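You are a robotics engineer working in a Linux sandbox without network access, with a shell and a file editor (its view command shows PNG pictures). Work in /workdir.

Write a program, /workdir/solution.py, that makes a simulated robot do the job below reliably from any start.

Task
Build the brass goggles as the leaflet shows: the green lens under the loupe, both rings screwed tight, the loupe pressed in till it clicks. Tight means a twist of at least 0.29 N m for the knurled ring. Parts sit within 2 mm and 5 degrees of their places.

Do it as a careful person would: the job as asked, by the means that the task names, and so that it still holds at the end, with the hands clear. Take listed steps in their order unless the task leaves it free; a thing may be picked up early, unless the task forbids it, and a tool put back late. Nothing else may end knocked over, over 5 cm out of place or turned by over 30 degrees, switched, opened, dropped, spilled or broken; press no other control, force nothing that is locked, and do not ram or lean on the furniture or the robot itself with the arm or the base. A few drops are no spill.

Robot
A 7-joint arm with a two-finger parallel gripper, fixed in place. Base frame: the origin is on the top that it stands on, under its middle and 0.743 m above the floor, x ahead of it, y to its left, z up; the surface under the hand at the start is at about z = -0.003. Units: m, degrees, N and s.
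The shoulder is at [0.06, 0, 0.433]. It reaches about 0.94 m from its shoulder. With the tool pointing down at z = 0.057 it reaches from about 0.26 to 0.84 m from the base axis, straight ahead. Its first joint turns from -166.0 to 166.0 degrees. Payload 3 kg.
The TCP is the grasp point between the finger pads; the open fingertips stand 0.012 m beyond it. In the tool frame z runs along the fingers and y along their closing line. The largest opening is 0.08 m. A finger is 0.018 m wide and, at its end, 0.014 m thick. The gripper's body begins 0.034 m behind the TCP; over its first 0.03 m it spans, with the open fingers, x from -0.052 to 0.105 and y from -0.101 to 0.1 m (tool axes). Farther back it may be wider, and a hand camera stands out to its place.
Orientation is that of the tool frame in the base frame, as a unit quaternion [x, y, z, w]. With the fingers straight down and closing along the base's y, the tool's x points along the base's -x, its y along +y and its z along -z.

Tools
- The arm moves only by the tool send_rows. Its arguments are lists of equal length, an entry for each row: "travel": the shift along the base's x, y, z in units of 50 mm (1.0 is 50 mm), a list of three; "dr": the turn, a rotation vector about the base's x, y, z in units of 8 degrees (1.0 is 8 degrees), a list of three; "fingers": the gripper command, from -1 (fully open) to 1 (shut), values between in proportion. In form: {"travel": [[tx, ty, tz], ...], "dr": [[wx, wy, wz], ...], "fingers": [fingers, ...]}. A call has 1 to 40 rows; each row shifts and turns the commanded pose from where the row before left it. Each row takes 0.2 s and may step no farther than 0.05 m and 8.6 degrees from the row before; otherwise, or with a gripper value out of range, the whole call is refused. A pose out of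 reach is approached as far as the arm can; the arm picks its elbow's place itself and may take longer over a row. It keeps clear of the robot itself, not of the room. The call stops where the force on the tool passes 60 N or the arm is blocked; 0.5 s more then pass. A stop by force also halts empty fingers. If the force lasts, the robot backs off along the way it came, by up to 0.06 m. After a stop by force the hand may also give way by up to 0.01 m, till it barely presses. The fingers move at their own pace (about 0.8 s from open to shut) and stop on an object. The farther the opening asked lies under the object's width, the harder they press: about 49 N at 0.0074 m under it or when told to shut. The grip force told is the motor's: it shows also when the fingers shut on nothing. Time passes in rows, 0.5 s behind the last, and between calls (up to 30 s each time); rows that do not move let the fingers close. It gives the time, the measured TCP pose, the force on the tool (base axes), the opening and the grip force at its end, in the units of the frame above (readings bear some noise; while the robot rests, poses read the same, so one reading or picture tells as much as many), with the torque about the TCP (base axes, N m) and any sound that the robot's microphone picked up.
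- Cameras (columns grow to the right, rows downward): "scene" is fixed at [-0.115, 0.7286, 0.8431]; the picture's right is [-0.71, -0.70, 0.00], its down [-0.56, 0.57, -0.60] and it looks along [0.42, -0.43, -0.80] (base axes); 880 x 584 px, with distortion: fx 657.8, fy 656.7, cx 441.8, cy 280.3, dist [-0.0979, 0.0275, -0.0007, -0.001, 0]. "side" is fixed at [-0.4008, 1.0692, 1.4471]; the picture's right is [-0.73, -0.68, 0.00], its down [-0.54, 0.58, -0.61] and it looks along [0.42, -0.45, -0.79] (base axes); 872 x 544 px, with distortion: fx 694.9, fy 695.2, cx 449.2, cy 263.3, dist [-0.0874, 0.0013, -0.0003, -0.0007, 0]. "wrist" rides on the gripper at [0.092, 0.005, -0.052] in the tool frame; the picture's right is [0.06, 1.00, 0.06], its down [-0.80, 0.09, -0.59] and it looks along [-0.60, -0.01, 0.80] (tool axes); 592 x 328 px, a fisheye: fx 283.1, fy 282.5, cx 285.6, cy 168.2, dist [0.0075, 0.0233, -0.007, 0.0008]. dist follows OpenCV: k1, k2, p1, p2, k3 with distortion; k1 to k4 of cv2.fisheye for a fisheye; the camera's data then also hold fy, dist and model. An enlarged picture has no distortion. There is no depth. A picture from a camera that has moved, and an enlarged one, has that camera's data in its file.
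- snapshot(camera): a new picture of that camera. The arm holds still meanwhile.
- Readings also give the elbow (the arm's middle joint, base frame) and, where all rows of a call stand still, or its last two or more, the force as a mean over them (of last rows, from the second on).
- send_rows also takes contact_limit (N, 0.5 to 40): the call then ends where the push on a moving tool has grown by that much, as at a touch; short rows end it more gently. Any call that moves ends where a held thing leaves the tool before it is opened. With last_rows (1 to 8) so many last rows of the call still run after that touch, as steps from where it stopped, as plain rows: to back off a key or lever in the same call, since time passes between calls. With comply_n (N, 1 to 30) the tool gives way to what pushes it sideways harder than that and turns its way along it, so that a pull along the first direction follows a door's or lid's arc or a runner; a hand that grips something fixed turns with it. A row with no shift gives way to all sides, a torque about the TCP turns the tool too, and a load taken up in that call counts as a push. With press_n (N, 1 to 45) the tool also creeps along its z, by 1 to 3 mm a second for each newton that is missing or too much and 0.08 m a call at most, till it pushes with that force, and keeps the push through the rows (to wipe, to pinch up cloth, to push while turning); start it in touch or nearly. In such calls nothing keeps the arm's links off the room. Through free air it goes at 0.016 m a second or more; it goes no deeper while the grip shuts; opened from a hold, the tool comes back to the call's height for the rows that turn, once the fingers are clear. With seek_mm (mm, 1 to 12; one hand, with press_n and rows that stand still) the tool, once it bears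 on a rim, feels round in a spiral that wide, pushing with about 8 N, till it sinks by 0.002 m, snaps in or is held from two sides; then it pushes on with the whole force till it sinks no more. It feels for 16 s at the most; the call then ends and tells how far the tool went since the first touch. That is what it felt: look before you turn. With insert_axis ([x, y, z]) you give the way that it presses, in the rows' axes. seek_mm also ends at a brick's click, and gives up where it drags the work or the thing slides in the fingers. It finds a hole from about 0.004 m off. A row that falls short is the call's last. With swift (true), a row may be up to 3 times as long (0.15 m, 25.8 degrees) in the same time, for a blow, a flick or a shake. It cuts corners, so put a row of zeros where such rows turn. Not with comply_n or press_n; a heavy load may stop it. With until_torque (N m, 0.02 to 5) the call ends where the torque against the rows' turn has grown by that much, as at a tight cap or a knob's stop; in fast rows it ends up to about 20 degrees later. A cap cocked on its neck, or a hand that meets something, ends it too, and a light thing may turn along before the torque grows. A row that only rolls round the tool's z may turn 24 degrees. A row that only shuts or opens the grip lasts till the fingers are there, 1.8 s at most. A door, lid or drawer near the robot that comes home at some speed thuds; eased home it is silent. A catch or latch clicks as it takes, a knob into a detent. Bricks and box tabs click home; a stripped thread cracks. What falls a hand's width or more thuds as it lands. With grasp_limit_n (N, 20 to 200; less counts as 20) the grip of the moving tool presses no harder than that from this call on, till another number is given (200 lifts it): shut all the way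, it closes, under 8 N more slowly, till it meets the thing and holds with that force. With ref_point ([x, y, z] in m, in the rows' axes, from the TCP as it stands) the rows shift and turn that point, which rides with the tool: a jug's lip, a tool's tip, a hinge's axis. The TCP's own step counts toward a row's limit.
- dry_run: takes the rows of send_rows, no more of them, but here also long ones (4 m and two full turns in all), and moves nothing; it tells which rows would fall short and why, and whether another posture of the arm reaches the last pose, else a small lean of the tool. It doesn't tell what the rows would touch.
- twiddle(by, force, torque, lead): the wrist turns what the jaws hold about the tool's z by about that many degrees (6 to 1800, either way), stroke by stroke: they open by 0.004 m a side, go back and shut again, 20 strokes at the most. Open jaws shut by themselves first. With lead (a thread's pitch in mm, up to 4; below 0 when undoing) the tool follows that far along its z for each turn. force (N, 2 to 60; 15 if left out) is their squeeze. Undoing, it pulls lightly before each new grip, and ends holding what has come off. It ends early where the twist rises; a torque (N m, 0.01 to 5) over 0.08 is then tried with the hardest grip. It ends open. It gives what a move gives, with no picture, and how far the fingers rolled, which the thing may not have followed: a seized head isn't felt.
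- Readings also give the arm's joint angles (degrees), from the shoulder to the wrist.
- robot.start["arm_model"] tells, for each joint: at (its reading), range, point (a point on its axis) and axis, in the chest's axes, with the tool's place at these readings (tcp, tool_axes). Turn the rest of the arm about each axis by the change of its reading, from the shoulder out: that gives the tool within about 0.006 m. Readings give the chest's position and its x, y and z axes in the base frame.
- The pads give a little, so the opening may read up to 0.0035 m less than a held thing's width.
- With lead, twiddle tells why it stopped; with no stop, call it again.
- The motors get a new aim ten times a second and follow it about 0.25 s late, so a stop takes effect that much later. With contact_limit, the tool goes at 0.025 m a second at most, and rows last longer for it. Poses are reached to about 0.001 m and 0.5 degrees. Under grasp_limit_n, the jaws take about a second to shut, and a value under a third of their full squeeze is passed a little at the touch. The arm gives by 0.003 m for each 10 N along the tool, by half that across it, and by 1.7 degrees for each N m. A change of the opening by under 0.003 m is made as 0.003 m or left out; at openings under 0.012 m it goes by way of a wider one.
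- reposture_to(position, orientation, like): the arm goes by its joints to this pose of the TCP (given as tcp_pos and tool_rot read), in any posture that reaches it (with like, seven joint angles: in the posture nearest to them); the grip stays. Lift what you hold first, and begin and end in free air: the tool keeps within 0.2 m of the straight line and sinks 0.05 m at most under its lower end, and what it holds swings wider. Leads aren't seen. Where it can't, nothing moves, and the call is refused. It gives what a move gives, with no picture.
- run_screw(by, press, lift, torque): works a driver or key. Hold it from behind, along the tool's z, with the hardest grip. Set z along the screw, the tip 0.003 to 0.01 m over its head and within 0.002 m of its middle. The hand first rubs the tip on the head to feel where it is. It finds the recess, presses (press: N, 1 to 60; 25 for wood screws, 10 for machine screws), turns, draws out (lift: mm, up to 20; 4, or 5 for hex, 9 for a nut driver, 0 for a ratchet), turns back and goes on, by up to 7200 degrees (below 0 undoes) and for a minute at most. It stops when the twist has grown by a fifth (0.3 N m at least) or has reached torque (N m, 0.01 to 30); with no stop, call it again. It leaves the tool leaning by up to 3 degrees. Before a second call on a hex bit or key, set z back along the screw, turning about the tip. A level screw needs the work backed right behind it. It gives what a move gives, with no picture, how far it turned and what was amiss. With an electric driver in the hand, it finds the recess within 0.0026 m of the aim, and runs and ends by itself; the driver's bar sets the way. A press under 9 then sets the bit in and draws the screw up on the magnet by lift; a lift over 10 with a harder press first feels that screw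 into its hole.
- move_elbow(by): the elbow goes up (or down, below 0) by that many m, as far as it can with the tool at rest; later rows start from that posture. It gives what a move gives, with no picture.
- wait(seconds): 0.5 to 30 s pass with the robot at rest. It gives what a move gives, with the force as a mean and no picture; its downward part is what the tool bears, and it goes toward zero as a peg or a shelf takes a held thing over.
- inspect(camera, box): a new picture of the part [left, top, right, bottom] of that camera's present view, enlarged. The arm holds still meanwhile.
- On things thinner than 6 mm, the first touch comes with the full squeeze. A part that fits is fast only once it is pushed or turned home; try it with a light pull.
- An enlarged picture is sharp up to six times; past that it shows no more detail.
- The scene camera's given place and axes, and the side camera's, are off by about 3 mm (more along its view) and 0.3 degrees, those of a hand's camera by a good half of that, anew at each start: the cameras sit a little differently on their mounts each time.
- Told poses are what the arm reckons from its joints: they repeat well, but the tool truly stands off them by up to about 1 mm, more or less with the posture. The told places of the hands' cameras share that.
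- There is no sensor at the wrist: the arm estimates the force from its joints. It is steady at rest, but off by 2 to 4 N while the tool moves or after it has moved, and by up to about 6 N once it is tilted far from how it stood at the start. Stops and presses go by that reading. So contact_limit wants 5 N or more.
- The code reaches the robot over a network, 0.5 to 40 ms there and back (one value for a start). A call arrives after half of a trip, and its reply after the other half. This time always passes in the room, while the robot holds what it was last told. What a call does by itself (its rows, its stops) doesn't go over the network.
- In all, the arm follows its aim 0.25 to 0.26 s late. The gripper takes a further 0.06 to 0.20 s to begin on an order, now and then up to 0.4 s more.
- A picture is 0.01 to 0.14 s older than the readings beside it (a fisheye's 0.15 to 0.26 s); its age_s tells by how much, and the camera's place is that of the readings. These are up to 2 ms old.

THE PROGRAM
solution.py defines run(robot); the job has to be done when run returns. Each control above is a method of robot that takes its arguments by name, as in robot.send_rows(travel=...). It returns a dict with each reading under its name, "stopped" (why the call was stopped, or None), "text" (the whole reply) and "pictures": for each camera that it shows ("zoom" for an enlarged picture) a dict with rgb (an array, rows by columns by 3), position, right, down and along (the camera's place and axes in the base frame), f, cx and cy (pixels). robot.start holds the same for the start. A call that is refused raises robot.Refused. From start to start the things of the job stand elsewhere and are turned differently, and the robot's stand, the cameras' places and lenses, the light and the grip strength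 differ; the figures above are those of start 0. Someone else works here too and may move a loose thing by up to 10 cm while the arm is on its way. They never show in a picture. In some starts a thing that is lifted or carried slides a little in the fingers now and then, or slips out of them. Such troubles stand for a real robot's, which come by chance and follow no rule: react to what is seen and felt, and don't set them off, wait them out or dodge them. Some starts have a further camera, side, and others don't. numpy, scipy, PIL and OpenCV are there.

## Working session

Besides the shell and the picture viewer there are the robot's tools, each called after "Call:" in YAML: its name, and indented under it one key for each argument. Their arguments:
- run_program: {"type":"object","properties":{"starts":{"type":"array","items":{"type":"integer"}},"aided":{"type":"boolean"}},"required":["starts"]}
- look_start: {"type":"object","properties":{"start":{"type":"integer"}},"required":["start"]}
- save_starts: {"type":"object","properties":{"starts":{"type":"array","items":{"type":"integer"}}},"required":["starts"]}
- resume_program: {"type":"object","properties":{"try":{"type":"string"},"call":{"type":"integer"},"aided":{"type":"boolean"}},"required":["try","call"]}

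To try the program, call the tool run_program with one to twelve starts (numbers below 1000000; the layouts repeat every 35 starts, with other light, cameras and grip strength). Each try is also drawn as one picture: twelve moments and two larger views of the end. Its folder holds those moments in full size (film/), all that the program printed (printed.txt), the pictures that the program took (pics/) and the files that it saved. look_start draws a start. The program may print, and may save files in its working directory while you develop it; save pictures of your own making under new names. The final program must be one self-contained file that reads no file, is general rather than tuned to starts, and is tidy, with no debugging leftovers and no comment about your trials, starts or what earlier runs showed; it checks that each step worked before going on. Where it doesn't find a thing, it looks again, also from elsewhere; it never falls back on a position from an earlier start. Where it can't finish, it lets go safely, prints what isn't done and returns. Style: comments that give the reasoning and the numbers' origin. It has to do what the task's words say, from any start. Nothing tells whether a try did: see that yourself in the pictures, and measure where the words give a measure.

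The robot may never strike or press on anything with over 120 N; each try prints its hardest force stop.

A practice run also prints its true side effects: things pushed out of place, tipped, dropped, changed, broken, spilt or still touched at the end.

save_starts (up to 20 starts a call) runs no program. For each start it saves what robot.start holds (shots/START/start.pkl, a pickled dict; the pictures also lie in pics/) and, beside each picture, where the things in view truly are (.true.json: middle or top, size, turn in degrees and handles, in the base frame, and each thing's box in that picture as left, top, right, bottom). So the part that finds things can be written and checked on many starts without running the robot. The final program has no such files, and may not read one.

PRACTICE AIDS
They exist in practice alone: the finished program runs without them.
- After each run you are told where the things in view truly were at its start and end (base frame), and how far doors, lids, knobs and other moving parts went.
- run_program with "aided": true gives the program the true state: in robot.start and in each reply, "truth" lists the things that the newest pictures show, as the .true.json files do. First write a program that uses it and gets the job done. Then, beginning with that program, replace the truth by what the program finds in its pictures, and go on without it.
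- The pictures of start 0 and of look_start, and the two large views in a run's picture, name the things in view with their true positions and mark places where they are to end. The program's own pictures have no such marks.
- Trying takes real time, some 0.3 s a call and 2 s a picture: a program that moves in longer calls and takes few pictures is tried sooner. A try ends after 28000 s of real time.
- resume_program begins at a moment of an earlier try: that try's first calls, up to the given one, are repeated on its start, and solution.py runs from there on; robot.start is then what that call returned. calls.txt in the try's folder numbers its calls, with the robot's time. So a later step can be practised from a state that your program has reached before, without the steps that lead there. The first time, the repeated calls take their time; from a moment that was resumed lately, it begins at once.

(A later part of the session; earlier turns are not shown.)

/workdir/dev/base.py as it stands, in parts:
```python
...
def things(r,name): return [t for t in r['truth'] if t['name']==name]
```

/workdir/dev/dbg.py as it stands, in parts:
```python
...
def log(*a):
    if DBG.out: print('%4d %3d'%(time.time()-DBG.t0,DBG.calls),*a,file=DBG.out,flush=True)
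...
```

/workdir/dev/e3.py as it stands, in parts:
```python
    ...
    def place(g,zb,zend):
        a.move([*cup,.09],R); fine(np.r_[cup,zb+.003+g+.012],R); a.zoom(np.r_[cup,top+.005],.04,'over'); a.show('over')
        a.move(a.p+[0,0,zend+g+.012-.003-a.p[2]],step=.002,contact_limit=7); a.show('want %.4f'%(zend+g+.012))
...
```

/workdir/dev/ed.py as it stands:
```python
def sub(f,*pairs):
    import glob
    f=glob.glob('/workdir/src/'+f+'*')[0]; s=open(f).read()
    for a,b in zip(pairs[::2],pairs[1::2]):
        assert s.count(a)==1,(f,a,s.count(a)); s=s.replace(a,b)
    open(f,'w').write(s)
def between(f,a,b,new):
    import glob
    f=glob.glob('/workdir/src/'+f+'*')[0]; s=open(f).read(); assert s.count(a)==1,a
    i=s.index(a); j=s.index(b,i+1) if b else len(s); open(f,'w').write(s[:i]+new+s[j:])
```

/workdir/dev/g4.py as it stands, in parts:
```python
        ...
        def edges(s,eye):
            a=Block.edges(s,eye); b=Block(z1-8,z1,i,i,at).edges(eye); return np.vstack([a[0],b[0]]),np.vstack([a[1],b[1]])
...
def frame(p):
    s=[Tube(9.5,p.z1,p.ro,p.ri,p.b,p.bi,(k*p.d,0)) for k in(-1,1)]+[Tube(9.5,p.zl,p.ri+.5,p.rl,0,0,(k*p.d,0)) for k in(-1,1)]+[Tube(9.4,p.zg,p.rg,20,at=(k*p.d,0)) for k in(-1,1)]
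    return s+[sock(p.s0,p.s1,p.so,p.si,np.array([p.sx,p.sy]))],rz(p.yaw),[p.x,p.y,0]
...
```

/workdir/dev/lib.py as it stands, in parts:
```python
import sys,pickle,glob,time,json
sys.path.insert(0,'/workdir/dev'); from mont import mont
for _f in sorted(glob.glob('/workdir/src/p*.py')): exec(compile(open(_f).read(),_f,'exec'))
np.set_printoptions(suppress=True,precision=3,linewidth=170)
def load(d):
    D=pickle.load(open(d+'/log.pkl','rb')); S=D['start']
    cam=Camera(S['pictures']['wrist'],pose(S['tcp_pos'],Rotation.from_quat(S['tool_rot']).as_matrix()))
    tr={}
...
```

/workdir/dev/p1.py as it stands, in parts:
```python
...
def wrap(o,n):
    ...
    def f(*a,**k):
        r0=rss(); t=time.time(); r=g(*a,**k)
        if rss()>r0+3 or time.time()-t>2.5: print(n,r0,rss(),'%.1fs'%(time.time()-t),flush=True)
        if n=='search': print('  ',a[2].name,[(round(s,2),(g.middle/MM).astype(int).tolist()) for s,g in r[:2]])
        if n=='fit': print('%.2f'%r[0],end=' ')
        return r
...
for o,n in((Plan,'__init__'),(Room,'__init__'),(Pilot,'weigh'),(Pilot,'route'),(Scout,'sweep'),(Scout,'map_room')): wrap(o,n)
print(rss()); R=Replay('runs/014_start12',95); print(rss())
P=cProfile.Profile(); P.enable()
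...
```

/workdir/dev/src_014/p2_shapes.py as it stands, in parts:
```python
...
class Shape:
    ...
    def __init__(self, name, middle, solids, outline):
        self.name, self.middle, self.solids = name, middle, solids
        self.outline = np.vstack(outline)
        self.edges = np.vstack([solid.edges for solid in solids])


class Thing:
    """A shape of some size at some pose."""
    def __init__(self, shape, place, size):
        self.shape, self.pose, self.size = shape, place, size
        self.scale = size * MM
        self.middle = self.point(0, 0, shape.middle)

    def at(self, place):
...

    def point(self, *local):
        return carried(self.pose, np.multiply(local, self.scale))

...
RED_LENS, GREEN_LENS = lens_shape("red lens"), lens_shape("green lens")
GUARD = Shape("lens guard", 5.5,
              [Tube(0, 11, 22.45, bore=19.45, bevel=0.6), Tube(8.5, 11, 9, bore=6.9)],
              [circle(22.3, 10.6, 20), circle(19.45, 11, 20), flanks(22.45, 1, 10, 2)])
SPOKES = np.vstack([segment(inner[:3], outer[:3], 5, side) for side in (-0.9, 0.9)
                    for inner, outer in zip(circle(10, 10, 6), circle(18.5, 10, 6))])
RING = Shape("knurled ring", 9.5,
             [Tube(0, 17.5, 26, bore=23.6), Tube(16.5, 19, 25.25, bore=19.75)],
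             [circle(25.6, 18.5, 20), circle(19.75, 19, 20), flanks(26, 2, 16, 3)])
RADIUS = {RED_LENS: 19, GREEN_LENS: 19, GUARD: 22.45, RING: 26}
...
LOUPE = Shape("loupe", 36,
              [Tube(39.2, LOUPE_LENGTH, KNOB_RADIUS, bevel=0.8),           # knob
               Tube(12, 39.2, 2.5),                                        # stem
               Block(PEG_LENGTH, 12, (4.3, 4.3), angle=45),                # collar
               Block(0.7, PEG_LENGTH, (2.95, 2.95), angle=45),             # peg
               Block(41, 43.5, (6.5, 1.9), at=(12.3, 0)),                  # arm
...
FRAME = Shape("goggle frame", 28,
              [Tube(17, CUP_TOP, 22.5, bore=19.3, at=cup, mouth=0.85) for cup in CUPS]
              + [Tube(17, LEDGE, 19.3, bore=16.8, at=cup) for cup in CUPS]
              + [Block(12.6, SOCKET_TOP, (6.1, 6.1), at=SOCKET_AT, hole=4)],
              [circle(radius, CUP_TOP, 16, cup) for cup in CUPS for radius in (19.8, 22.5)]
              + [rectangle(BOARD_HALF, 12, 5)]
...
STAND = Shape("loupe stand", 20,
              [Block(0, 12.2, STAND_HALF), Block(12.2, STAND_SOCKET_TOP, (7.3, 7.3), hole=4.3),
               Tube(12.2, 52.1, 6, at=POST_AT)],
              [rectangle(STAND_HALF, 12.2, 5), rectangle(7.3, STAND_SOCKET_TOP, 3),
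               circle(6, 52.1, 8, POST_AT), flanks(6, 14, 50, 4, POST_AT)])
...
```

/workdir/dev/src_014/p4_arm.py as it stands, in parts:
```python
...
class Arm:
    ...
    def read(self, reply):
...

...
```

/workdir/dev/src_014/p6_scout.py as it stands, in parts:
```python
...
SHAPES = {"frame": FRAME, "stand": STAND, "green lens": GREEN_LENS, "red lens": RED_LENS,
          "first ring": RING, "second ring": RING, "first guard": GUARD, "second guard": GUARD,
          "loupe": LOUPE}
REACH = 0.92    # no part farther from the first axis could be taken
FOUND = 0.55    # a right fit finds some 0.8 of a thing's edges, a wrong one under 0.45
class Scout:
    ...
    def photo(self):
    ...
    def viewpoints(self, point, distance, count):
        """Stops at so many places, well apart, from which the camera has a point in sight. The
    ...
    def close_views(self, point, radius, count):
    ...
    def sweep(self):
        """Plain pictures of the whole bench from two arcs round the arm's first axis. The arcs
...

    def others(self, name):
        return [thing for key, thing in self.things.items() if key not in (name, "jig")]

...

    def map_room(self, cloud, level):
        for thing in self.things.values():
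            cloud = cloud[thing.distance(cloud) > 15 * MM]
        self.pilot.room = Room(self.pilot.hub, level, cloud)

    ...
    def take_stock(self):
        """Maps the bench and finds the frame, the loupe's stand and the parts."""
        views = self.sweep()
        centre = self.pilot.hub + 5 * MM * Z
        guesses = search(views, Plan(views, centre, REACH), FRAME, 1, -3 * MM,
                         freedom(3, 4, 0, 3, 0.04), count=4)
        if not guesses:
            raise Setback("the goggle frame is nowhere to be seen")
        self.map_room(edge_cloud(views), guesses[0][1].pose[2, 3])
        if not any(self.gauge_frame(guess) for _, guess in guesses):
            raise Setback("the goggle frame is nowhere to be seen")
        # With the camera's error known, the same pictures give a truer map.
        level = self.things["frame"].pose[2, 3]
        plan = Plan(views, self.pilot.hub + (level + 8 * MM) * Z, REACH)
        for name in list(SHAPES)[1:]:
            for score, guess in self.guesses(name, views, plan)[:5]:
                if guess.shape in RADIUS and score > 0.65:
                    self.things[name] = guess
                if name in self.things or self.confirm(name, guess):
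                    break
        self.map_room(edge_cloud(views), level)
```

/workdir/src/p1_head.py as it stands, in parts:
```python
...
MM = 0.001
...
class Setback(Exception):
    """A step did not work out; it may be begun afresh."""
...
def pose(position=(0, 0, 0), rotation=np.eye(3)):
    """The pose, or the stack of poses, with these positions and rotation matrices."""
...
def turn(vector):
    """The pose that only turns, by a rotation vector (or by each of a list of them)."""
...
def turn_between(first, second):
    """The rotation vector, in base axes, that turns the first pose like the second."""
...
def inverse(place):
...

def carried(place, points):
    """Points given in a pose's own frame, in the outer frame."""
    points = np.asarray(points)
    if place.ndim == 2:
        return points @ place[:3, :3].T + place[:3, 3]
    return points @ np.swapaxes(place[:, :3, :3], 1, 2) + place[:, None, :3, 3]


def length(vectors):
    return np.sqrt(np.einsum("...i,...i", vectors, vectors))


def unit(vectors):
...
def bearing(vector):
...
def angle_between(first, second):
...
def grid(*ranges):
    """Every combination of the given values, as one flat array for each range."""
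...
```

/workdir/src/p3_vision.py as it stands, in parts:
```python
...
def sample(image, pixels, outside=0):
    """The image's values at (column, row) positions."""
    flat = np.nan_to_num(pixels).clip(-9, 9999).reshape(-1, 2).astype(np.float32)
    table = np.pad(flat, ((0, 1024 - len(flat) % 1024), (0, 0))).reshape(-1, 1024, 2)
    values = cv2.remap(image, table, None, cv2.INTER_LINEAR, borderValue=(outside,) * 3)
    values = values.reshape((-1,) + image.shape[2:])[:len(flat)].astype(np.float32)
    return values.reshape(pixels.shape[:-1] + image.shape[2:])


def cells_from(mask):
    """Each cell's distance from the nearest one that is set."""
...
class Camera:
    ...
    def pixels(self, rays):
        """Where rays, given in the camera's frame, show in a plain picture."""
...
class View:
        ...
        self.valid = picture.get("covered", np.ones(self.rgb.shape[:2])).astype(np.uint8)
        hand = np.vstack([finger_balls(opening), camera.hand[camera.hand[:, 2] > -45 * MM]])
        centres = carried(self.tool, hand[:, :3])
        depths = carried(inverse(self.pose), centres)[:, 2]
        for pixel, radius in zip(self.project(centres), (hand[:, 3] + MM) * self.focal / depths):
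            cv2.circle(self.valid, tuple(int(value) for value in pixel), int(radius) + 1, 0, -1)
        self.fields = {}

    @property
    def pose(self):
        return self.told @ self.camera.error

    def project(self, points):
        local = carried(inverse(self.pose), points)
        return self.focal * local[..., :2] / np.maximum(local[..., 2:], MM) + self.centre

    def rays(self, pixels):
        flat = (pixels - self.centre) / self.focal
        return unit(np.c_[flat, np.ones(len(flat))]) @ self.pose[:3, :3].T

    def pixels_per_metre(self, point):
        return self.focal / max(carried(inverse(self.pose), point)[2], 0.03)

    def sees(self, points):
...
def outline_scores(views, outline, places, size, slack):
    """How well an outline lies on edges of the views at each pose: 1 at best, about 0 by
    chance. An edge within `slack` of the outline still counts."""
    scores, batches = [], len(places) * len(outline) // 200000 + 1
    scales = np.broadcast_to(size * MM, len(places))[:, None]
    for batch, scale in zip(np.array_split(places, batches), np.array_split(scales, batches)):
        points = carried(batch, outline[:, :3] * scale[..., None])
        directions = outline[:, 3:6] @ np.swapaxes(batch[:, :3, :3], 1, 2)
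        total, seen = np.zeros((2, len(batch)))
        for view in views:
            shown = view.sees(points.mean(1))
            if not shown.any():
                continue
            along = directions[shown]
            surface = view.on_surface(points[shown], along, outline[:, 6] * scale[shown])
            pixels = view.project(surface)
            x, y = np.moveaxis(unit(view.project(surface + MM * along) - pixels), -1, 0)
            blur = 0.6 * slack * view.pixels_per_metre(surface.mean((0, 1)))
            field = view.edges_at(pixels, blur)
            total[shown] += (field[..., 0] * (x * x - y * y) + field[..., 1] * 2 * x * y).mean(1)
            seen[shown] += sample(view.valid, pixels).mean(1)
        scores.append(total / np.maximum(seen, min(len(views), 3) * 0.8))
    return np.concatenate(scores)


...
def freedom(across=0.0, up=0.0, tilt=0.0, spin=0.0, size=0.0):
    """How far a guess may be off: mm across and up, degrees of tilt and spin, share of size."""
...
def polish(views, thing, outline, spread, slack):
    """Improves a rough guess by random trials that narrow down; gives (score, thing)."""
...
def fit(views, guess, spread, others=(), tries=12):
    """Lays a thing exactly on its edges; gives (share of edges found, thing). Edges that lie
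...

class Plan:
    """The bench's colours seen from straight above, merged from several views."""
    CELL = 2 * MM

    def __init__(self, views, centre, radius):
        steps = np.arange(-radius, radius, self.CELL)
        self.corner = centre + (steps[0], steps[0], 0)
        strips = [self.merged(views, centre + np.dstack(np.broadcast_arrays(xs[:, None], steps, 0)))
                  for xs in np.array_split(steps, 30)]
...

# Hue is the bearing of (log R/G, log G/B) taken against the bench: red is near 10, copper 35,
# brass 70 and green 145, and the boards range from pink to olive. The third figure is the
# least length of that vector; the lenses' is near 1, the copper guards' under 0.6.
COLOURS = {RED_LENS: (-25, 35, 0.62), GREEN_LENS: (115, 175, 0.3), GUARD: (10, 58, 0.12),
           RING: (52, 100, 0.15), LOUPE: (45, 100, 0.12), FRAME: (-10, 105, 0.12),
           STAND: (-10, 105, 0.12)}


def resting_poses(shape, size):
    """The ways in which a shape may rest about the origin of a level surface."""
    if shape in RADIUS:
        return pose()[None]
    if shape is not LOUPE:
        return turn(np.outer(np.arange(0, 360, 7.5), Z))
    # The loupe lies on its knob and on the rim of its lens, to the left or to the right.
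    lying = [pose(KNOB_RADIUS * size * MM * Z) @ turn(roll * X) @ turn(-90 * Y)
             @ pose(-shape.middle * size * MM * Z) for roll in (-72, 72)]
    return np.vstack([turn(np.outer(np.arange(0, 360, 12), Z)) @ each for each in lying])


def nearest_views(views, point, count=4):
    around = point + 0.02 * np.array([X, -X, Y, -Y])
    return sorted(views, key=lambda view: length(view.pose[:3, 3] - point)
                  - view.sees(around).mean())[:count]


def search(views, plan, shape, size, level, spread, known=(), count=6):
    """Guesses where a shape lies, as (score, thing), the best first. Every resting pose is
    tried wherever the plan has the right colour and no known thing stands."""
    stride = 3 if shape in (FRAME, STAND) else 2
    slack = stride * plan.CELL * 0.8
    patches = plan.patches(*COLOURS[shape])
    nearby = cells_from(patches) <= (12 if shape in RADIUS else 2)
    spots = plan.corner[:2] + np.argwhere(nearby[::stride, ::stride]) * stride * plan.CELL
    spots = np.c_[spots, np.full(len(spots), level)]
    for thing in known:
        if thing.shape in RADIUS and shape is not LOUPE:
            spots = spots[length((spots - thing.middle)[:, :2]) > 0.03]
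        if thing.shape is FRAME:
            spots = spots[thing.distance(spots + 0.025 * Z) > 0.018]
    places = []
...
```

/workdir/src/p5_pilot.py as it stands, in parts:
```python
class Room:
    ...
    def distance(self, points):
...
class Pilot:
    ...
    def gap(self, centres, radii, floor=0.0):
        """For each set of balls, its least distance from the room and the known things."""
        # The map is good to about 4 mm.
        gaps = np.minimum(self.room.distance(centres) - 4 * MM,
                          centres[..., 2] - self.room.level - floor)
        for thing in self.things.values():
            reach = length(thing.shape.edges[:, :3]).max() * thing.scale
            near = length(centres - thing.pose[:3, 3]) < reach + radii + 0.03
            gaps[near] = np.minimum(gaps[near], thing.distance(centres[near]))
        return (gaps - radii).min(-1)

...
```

```bash
cd /workdir && cat > /tmp/e.py <<'E'
exec(open('dev/ed.py').read())
between('p1','def carried(','def length','''def carried(place, points):
    """Points given in a pose's own frame, in the outer frame."""
    turned = points @ np.swapaxes(place[..., :3, :3], -1, -2).copy()
    return turned + (place[:3, 3] if place.ndim == 2 else place[..., None, :3, 3])


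''')
sub('p3','''        local = carried(inverse(self.pose), points)
        return self.focal * local[..., :2] / np.maximum(local[..., 2:], MM) + self.centre
''','''        lens = pose(rotation=np.column_stack([self.focal * X, self.focal * Y, (*self.centre, 1)]))
        local = carried(lens @ inverse(self.pose), points)
        depth = np.maximum(local[..., 2], MM)
        return np.stack([local[..., 0] / depth, local[..., 1] / depth], -1)
''','''        directions = outline[:, 3:6] @ np.swapaxes(batch[:, :3, :3], 1, 2)
        total, seen = np.zeros((2, len(batch)))
        for view in views:
            shown = view.sees(points.mean(1))
''','''        directions = carried(pose(rotation=batch[:, :3, :3]), outline[:, 3:6])
        middles = points.mean(1)
        total, seen = np.zeros((2, len(batch)))
        for view in views:
            shown = view.sees(middles)
''','surface.mean((0, 1))','middles[shown].mean(0)','// 200000 + 1','// 20000 + 1',
'flat = np.nan_to_num(pixels).clip(-9, 9999).reshape(-1, 2).astype(np.float32)','flat = pixels.astype(np.float32).clip(-9, 9999).reshape(-1, 2)')
between('p3','class Plan:',None,'''# Hue is the bearing of (log R/G, log G/B) taken against the bench: red is near 10, copper 35,
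# brass 70 and green 145, and the boards range from pink to olive. The third figure is the
# least length of that vector; the lenses' is near 1, the copper guards' under 0.6.
COLOURS = {RED_LENS: (-25, 35, 0.62), GREEN_LENS: (115, 175, 0.3), GUARD: (10, 58, 0.12),
           RING: (52, 100, 0.15), LOUPE: (45, 100, 0.12), FRAME: (-10, 105, 0.12),
           STAND: (-10, 105, 0.12)}


class Plan:
    """A square of the bench, divided into cells, in which to search."""
    CELL = 2 * MM

    def __init__(self, centre, radius):
        self.steps = np.arange(0, 2 * radius, self.CELL)
        self.corner = centre - (radius, radius, 0)

    def points(self, rows, columns, heights=0):
        return self.corner + np.stack(np.meshgrid(self.steps[rows], self.steps[columns], heights,
                                                  indexing="ij"), -1)

    def lookup(self, cells, points):
        return sample(cells, (points - self.corner)[..., 1::-1] / self.CELL)

    def relief(self, things):
        """How high the things stand over each cell."""
        heights = np.zeros((len(self.steps),) * 2, np.float32)
        layers = np.arange(1, 60, 2) * MM
        for thing in things:
            rows, columns = (np.flatnonzero(np.abs(self.steps - at) < thing.extent)
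                             for at in (thing.middle - self.corner)[:2])
            tops = ((thing.distance(self.points(rows, columns, layers)) < 0) * layers).max(-1)
            heights[np.ix_(rows, columns)] = np.maximum(heights[np.ix_(rows, columns)], tops)
        return heights

    def patches(self, shape, known):
        """The cells that a shape may cover."""
        return np.ones((len(self.steps),) * 2, bool)


class ColourPlan(Plan):
    """A plan with the bench's colours as from straight above, merged from several views."""

    def __init__(self, centre, radius, views):
        super().__init__(centre, radius)
        every = np.arange(len(self.steps))
        strips = [self.merged(views, self.points(rows, every, 8 * MM)[:, :, 0])
                  for rows in np.array_split(every, 30)]
        tint, count = (np.concatenate(each) for each in zip(*strips))
        # What most views show is mostly grey bench, which gives the light's and the camera's cast.
        cast = np.median(tint[count > 0.7 * count.max()], 0)
        self.tint = np.where(count[..., None] > 0, tint - cast, 0)

    @staticmethod
    def merged(views, points):
        """The median tint at each point, and how many views look down on it."""
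        layers = []
        for view in views:
            colour = np.log(sample(view.rgb, view.project(points)) + 10)
            shown = view.sees(points) & (unit(points - view.pose[:3, 3])[..., 2] < -0.55)
            layers.append(np.where(shown[..., None], -np.diff(colour), np.inf))
        layers = np.sort(layers, 0)
        count = np.isfinite(layers[..., 0]).sum(0)
        middles = np.stack([(count - 1).clip(0) // 2, count // 2])[..., None]
        return np.take_along_axis(layers, middles, 0).mean(0), count

    def patches(self, shape, known):
        """The cells in or beside patches of the shape's colour, other than the frame's cups.
        Patches over 13 cm across are boxes or floor; the widest thing sought measures 9 cm."""
        first_hue, last_hue, strength = COLOURS[shape]
        hue = bearing(self.tint)
        mask = (length(self.tint) > strength) & (hue > first_hue) & (hue < last_hue)
        core = cells_from(~mask) * self.CELL > 0.065
        cups = self.relief([thing for thing in known if thing.shape is FRAME]) > 0
        mask &= (cells_from(core) * self.CELL > 0.065) & (cells_from(cups) * self.CELL > 0.012)
        return cells_from(mask) <= 2


def resting_turns(shape, thorough):
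    """The orientations in which a shape may lie, and which of them need a prop."""
    if shape is LOUPE:
        # By itself it lies on its knob and on the rim of its lens, to the left or to the right.
        tilts = (0, 60, 75, 90, 103, 120) if thorough else (75, 90, 103)
        spins = np.outer((-1, 1), (45, 72, 95, 120) if thorough else 72)
        heading, tilt, spin = grid(np.arange(0, 360, 12), tilts, spins)
        propped = (tilt != 90) | (np.abs(spin) != 72)
    elif shape in RADIUS:
        tilts = (15, 30, 45, 65, 90) if thorough else (25, 90)
        heading, tilt, spin = (np.r_[0, each] for each in grid(np.arange(0, 360, 18), tilts, 0))
        propped = tilt % 90 > 0
    else:
        heading, tilt, spin = grid(np.arange(0, 360, 7.5), 0, 0)
        propped = tilt > 0
    return turn(np.outer(heading, Z)) @ turn(np.outer(tilt, -Y)) @ turn(np.outer(spin, Z)), propped


def resting_poses(plan, shape, size, known, step, thorough):
    """Yields, tile by tile, the poses at which a shape would lie within its patches of the
    plan, on the bench or on the known things."""
    turns, propped = resting_turns(shape, thorough)
    turns = turns @ pose(-shape.middle * size * MM * Z)
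    outline = carried(turns, shape.outline[::3, :3] * size * MM)
    body = carried(turns, shape.edges[:, :3] * size * MM)
    bare = -body[..., 2].min(1) if shape is LOUPE or shape in RADIUS else -turns[:, 2, 3]
    body = body[:, ::body.shape[1] // 24]
    patches, relief = plan.patches(shape, known), plan.relief(known)
    # Between two steps a thing may just catch on a narrow top, or just miss it.
    bounds = [blur(relief, np.ones((4, 4))) for blur in (cv2.erode, cv2.dilate)]
    cells = np.argwhere(cells_from(patches) <= (12 if shape in RADIUS else 2))
    cells = cells[(cells % round(step / plan.CELL) == 0).all(1)]
    tiles = cells * plan.CELL // min(0.1, step * np.sqrt(10000 / len(turns))) @ (1, 1000)
    for tile in np.unique(tiles):
        spots = plan.corner + cells[tiles == tile] @ (X, Y) * plan.CELL
        inside = plan.lookup(patches.view(np.uint8), spots[:, None, None] + outline).mean(-1)
        spot, way = np.nonzero(inside > 0.7)
        under = [plan.lookup(bound, spots[spot, None] + body[way]) for bound in bounds]
        low, high = (np.maximum((each - body[way, :, 2]).max(1), bare[way]) for each in under)
        heights = low[:, None] + np.arange(0, 0.04, step)
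        possible = (under[1].max(1) > 0) | ~propped[way]
        index, layer = np.nonzero(possible[:, None] & (heights < high[:, None] + step / 2))
        if len(index):
            yield pose(spots[spot[index]] + np.outer(heights[index, layer], Z)) @ turns[way[index]]


def nearest_views(views, point):
    around = point + 0.02 * np.array([X, -X, Y, -Y])
    return sorted(views, key=lambda view: length(view.pose[:3, 3] - point)
                  - view.sees(around).mean())[:4]


def search(views, plan, shape, size, spread, known=(), count=4, thorough=False):
    """Guesses where a shape lies, as (score, thing), the best first."""
    step = (6 if shape in (FRAME, STAND) else 4) * MM
    slack, finds = 0.8 * step, [(np.zeros((0, 4, 4)), [])]
    for places in resting_poses(plan, shape, size, known, step, thorough):
        near = nearest_views(views, places[:, :3, 3].mean(0))
        hasty = outline_scores(near[:2], shape.outline[::2], places, size, slack)
        places = places[hasty.argsort()[-200:]]
        finds.append((places, outline_scores(near, shape.outline, places, size, slack)))
    places, scores = (np.concatenate(each) for each in zip(*finds))
    middles = carried(places, [shape.middle * size * MM * Z])[:, 0]
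    for twin in [thing for thing in known if thing.shape is shape]:
        scores[length(middles - twin.middle) < 0.02] = 0
    guesses = []
    while len(guesses) < count and scores.max(initial=0) > 0.1:
        best = scores.argmax()
        guesses.append(polish(nearest_views(views, middles[best]), Thing(shape, places[best], size),
                              shape.outline, spread, slack))
        alike = np.flatnonzero(length(middles - middles[best]) < (0.008 if thorough else 0.03))
        if shape not in RADIUS:
            alike = alike[length(turn_between(places[alike], places[best])) < 60]
        scores[alike] = 0
    return sorted(guesses, key=lambda guess: -guess[0])
''')
sub('p2','''        self.middle = self.point(0, 0, shape.middle)
''','''        self.middle, self.extent = self.point(0, 0, shape.middle), shape.extent * self.scale
''','''        self.edges = np.vstack([solid.edges for solid in solids])
''','''        self.edges = np.vstack([solid.edges for solid in solids])
        self.extent = length(self.edges[:, :3] - middle * Z).max()
''','''    def point(self, *local):''','''    @property
    def tilt(self):
        return angle_between(self.pose[:3, 2], Z)

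    def flipped(self):
        return self.at(self.pose @ pose(2 * self.shape.middle * self.scale * Z) @ turn(180 * X))

    def point(self, *local):''')
sub('p5','''            reach = length(thing.shape.edges[:, :3]).max() * thing.scale
            near = length(centres - thing.pose[:3, 3]) < reach + radii + 0.03
''','''            near = length(centres - thing.middle) < thing.extent + radii + 0.03
''')
between('p6','    def others(self, name):','    def map_room','''    def others(self, *names):
        return [thing for key, thing in self.things.items() if key not in names]

    def measure(self, name, views, guess, spread, tries=12):
        """Notes a thing's exact pose if the views show it near the guess; tells if they do."""
        others = self.others(name, "jig")       # the jig's model is too coarse to hide anything
        share, thing = fit(views, guess, spread, others, tries)
        if thing.shape in (GUARD, RING):        # upside down they look much the same
            share, thing = max((share, thing), fit(views, thing.flipped(), spread, others, 3),
                               key=lambda result: result[0])
        elif thing.shape in RADIUS and thing.tilt > 90:     # a lens has two equal faces
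            thing = thing.flipped()
        if share < FOUND or any(length(other.middle - thing.middle) < 8 * MM
                                for other in others if other.shape is thing.shape):
            return False
        if thing.shape is GUARD:
            places = thing.pose @ turn(np.outer(np.arange(-30, 30), Z))
            thing = thing.at(places[outline_scores(views, SPOKES, places, thing.size, MM).argmax()])
        self.things[name] = thing
        return True

    def guesses(self, name, views, plan, thorough=False):
        shape = SHAPES[name]
        spread = freedom(2, 3, 10, 8) if thorough or shape is LOUPE else freedom(2, 1, 0, 3)
        return search(views, plan, shape, self.things["frame"].size, spread, self.others(name),
                      12 if thorough or shape is LOUPE else 4, thorough)[:5]

    def confirm(self, name, guess):
        """Looks closely at a guess, and notes the thing if it is there or lies anyhow near by."""
        try:
            views = self.close_views(guess.middle, 0.06, 3)
        except Setback:
            return False
        spread = freedom(3, 3, 8, 6)
        if self.measure(name, views, guess, spread, 4):
            return True
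        plan = Plan(self.on_bench(guess.middle), 0.055)
        return any(self.measure(name, views, other, spread, 3)
                   for score, other in self.guesses(name, views, plan, True) if score > 0.3)

    def on_bench(self, point):
        return np.r_[point[:2], self.pilot.room.level]

    def lose(self, name, thing):
        self.things.pop(name, None)
        self.last_seen[name] = thing

    def where(self, name):
        """A thing as last seen. One that is missing is sought round where it last was, and
        then all over the bench."""
        if name not in self.things and not any(self.confirm(name, guess)
                                               for guess in self.seek(name)):
            raise Setback(f"the {name} is nowhere to be seen")
        return self.things[name]

    def seek(self, name):
        """Yields places at which a missing thing is worth a close look, the likeliest first."""
        if name in self.last_seen:
            last = self.last_seen[name]
            centre = self.on_bench(last.middle)
            views = [self.photo() for _ in self.viewpoints(centre, 0.3, 3)]
            guesses = self.guesses(name, views, ColourPlan(centre, 0.25, views))
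            # The jig and the stand have the parts' own colours, so they are searched regardless.
            hideouts = [self.things["jig"].point(x, 0, 35) for x in (-95, -35, 35, 95)]
            hideouts += [thing.point(0, 0, 30) for thing in self.others() if thing.shape is STAND]
            guesses += [(0.52 - 1.5 * length((point - centre)[:2]),
                         last.at(pose(point - last.middle) @ last.pose)) for point in hideouts]
            guesses.sort(key=lambda guess: -guess[0])
            yield from (guess for score, guess in guesses if score > 0.3)
        views = self.sweep()
        guesses = self.guesses(name, views, ColourPlan(self.on_bench(self.pilot.hub), REACH, views))
        yield from (guess for score, guess in guesses if score > 0.3)

''')
sub('p6','''        centre = self.pilot.hub + 5 * MM * Z
        guesses = search(views, Plan(views, centre, REACH), FRAME, 1, -3 * MM,
                         freedom(3, 4, 0, 3, 0.04), count=4)
''','''        plan = ColourPlan(self.pilot.hub - 3 * MM * Z, REACH, views)
        guesses = search(views, plan, FRAME, 1, freedom(3, 4, 0, 3, 0.04))
''','Plan(views, self.pilot.hub + (level + 8 * MM) * Z, REACH)','ColourPlan(self.pilot.hub + level * Z, REACH, views)',
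'self.guesses(name, views, plan)[:5]:\n                if guess','self.guesses(name, views, plan):\n                if guess')
E
python3 /tmp/e.py; sed -i 's/(Plan,/(ColourPlan,/' dev/p1.py; cat >> dev/st.py <<'E'
E
sed -i 's/^print(rss()); R=/Scout.confirm=lambda s,n,g: s.things.setdefault(n,g)\nprint(rss()); R=/; s/round(s,2)/float(round(s,2))/; s/r\[:2\]\]/r[:3]]/' dev/p1.py; python3 dev/p1.py 2>&1 | cut -c1-170
```

```text
82
126
__init__ 130 142 0.2s
sweep 142 210 4.2s
__init__ 210 214 1.3s
search 214 252 6.4s
   goggle frame [(0.68, [372, 113, 31]), (0.63, [371, 113, 34]), (0.34, [410, 169, 17])]
edge_cloud 252 264 6.4s
fit 264 271 7.4s
0.56 fit 271 271 7.2s
0.45 search 271 300 4.6s
   loupe stand [(0.75, [258, -163, 16]), (0.54, [259, -162, 16]), (0.3, [258, -162, 18])]
   green lens [(0.8, [632, 328, 3]), (0.28, [100, -898, 16]), (0.25, [268, -661, 15])]
search 300 322 0.3s
   red lens [(0.95, [336, -33, 2])]
search 322 322 7.6s
   knurled ring [(0.95, [349, 247, 10]), (0.84, [247, 116, 8]), (0.63, [242, -144, 28])]
search 322 322 7.6s
   knurled ring [(0.84, [247, 116, 8]), (0.81, [343, 245, 25]), (0.63, [242, -144, 28])]
search 322 322 2.5s
   lens guard [(0.86, [336, -34, 8]), (0.82, [461, 30, 6]), (0.73, [242, -16, 7])]
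   lens guard [(0.82, [461, 30, 7]), (0.73, [242, -16, 7]), (0.69, [333, -31, 23])]
search 322 323 22.2s
   loupe [(0.46, [292, -67, 3]), (0.38, [302, -80, 5]), (0.37, [322, 259, 6])]
edge_cloud 323 323 5.9s
0.00 diverged at 80 wait send_rows
         23344585 function calls (23338550 primitive calls) in 92.640 seconds

   Ordered by: internal time
   List reduced from 439 to 10 due to restriction <10>

   ncalls  tottime  percall  cumtime  percall filename:lineno(function)
   292899    8.973    0.000    8.973    0.000 {method 'reduce' of 'numpy.ufunc' objects}
   147715    7.889    0.000    8.314    0.000 /workdir/src/p1_head.py:54(carried)
     1610    7.028    0.004   18.398    0.011 /workdir/src/p3_vision.py:421(resting_poses)
   109846    6.048    0.000    6.048    0.000 {remap}
     6849    4.986    0.001    7.458    0.001 /workdir/src/p3_vision.py:346(lookup)
    77574    4.191    0.000    4.191    0.000 {built-in method numpy._core._multiarray_umath.c_einsum}
     6350    3.555    0.001    3.555    0.001 /workdir/src/p2_shapes.py:75(prism_distance)
     3520    3.542    0.001   34.080    0.010 /workdir/src/p3_vision.py:122(outline_scores)
    99066    3.122    0.000   13.836    0.000 /workdir/src/p3_vision.py:86(project)
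     3948    2.578    0.001    6.040    0.002 /workdir/src/p2_shapes.py:47(distance)
```

```bash
cd /workdir && cat > /tmp/e.py <<'E'
exec(open('dev/ed.py').read())
sub('p3','''        """The cells in or beside patches of the shape's colour, other than the frame's cups.
        Patches over 13 cm across are boxes or floor; the widest thing sought measures 9 cm."""
''','''        """The cells in or beside patches of the shape's colour that no known thing accounts
        for; only the long loupe comes to lie across low things."""
''','''        core = cells_from(~mask) * self.CELL > 0.065
        cups = self.relief([thing for thing in known if thing.shape is FRAME]) > 0
        mask &= (cells_from(core) * self.CELL > 0.065) & (cells_from(cups) * self.CELL > 0.012)
''','''        taken = self.relief([each for each in known if shape is not LOUPE or each.shape is FRAME])
        # Patches over 13 cm across are boxes or floor; the widest thing sought measures 9 cm.
        core = cells_from(~mask) * self.CELL > 0.065
        mask &= (cells_from(core) * self.CELL > 0.065) & (cells_from(taken > 0) > 4)
''','if thorough else (25, 90)','if thorough else 90')
E
python3 /tmp/e.py; python3 dev/p1.py 2>&1 | cut -c1-170 | head -24; python3 - <<'E'
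import pickle
S=pickle.load(open('/workdir/shots/0/start.pkl','rb')); print(S['arm_model']['range'])
E
```

```text
82
126
__init__ 130 142 0.2s
sweep 142 210 3.9s
__init__ 210 214 1.2s
search 214 261 5.9s
   goggle frame [(0.68, [372, 113, 31]), (0.63, [371, 113, 34]), (0.34, [410, 169, 17])]
edge_cloud 261 263 6.1s
fit 263 271 8.2s
0.56 fit 271 275 7.7s
0.45 search 275 311 4.9s
   loupe stand [(0.75, [258, -163, 16]), (0.54, [259, -162, 16]), (0.3, [258, -162, 18])]
   green lens [(0.8, [632, 328, 3]), (0.28, [100, -898, 16]), (0.25, [268, -661, 15])]
search 311 315 0.4s
   red lens [(0.95, [336, -33, 2])]
search 315 315 6.3s
   knurled ring [(0.95, [349, 247, 10]), (0.84, [247, 116, 8]), (0.54, [277, -60, 23])]
search 315 322 6.6s
   knurled ring [(0.84, [247, 116, 8]), (0.55, [277, -60, 22]), (0.52, [875, 405, 25])]
   lens guard [(0.82, [461, 30, 7]), (0.73, [242, -16, 7]), (0.54, [872, 407, 22])]
   lens guard [(0.73, [242, -16, 7]), (0.55, [872, 407, 24]), (0.48, [774, 205, 17])]
search 322 322 26.4s
   loupe [(0.46, [292, -67, 3]), (0.38, [302, -80, 5]), (0.37, [322, 259, 6])]
edge_cloud 322 322 7.2s
[[-164.0, 164.0], [-99.0, 99.0], [-164.0, 164.0], [6.0, 174.0], [-164.0, 164.0], [-33.0, 179.0], [-209.0, 119.0]]
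```

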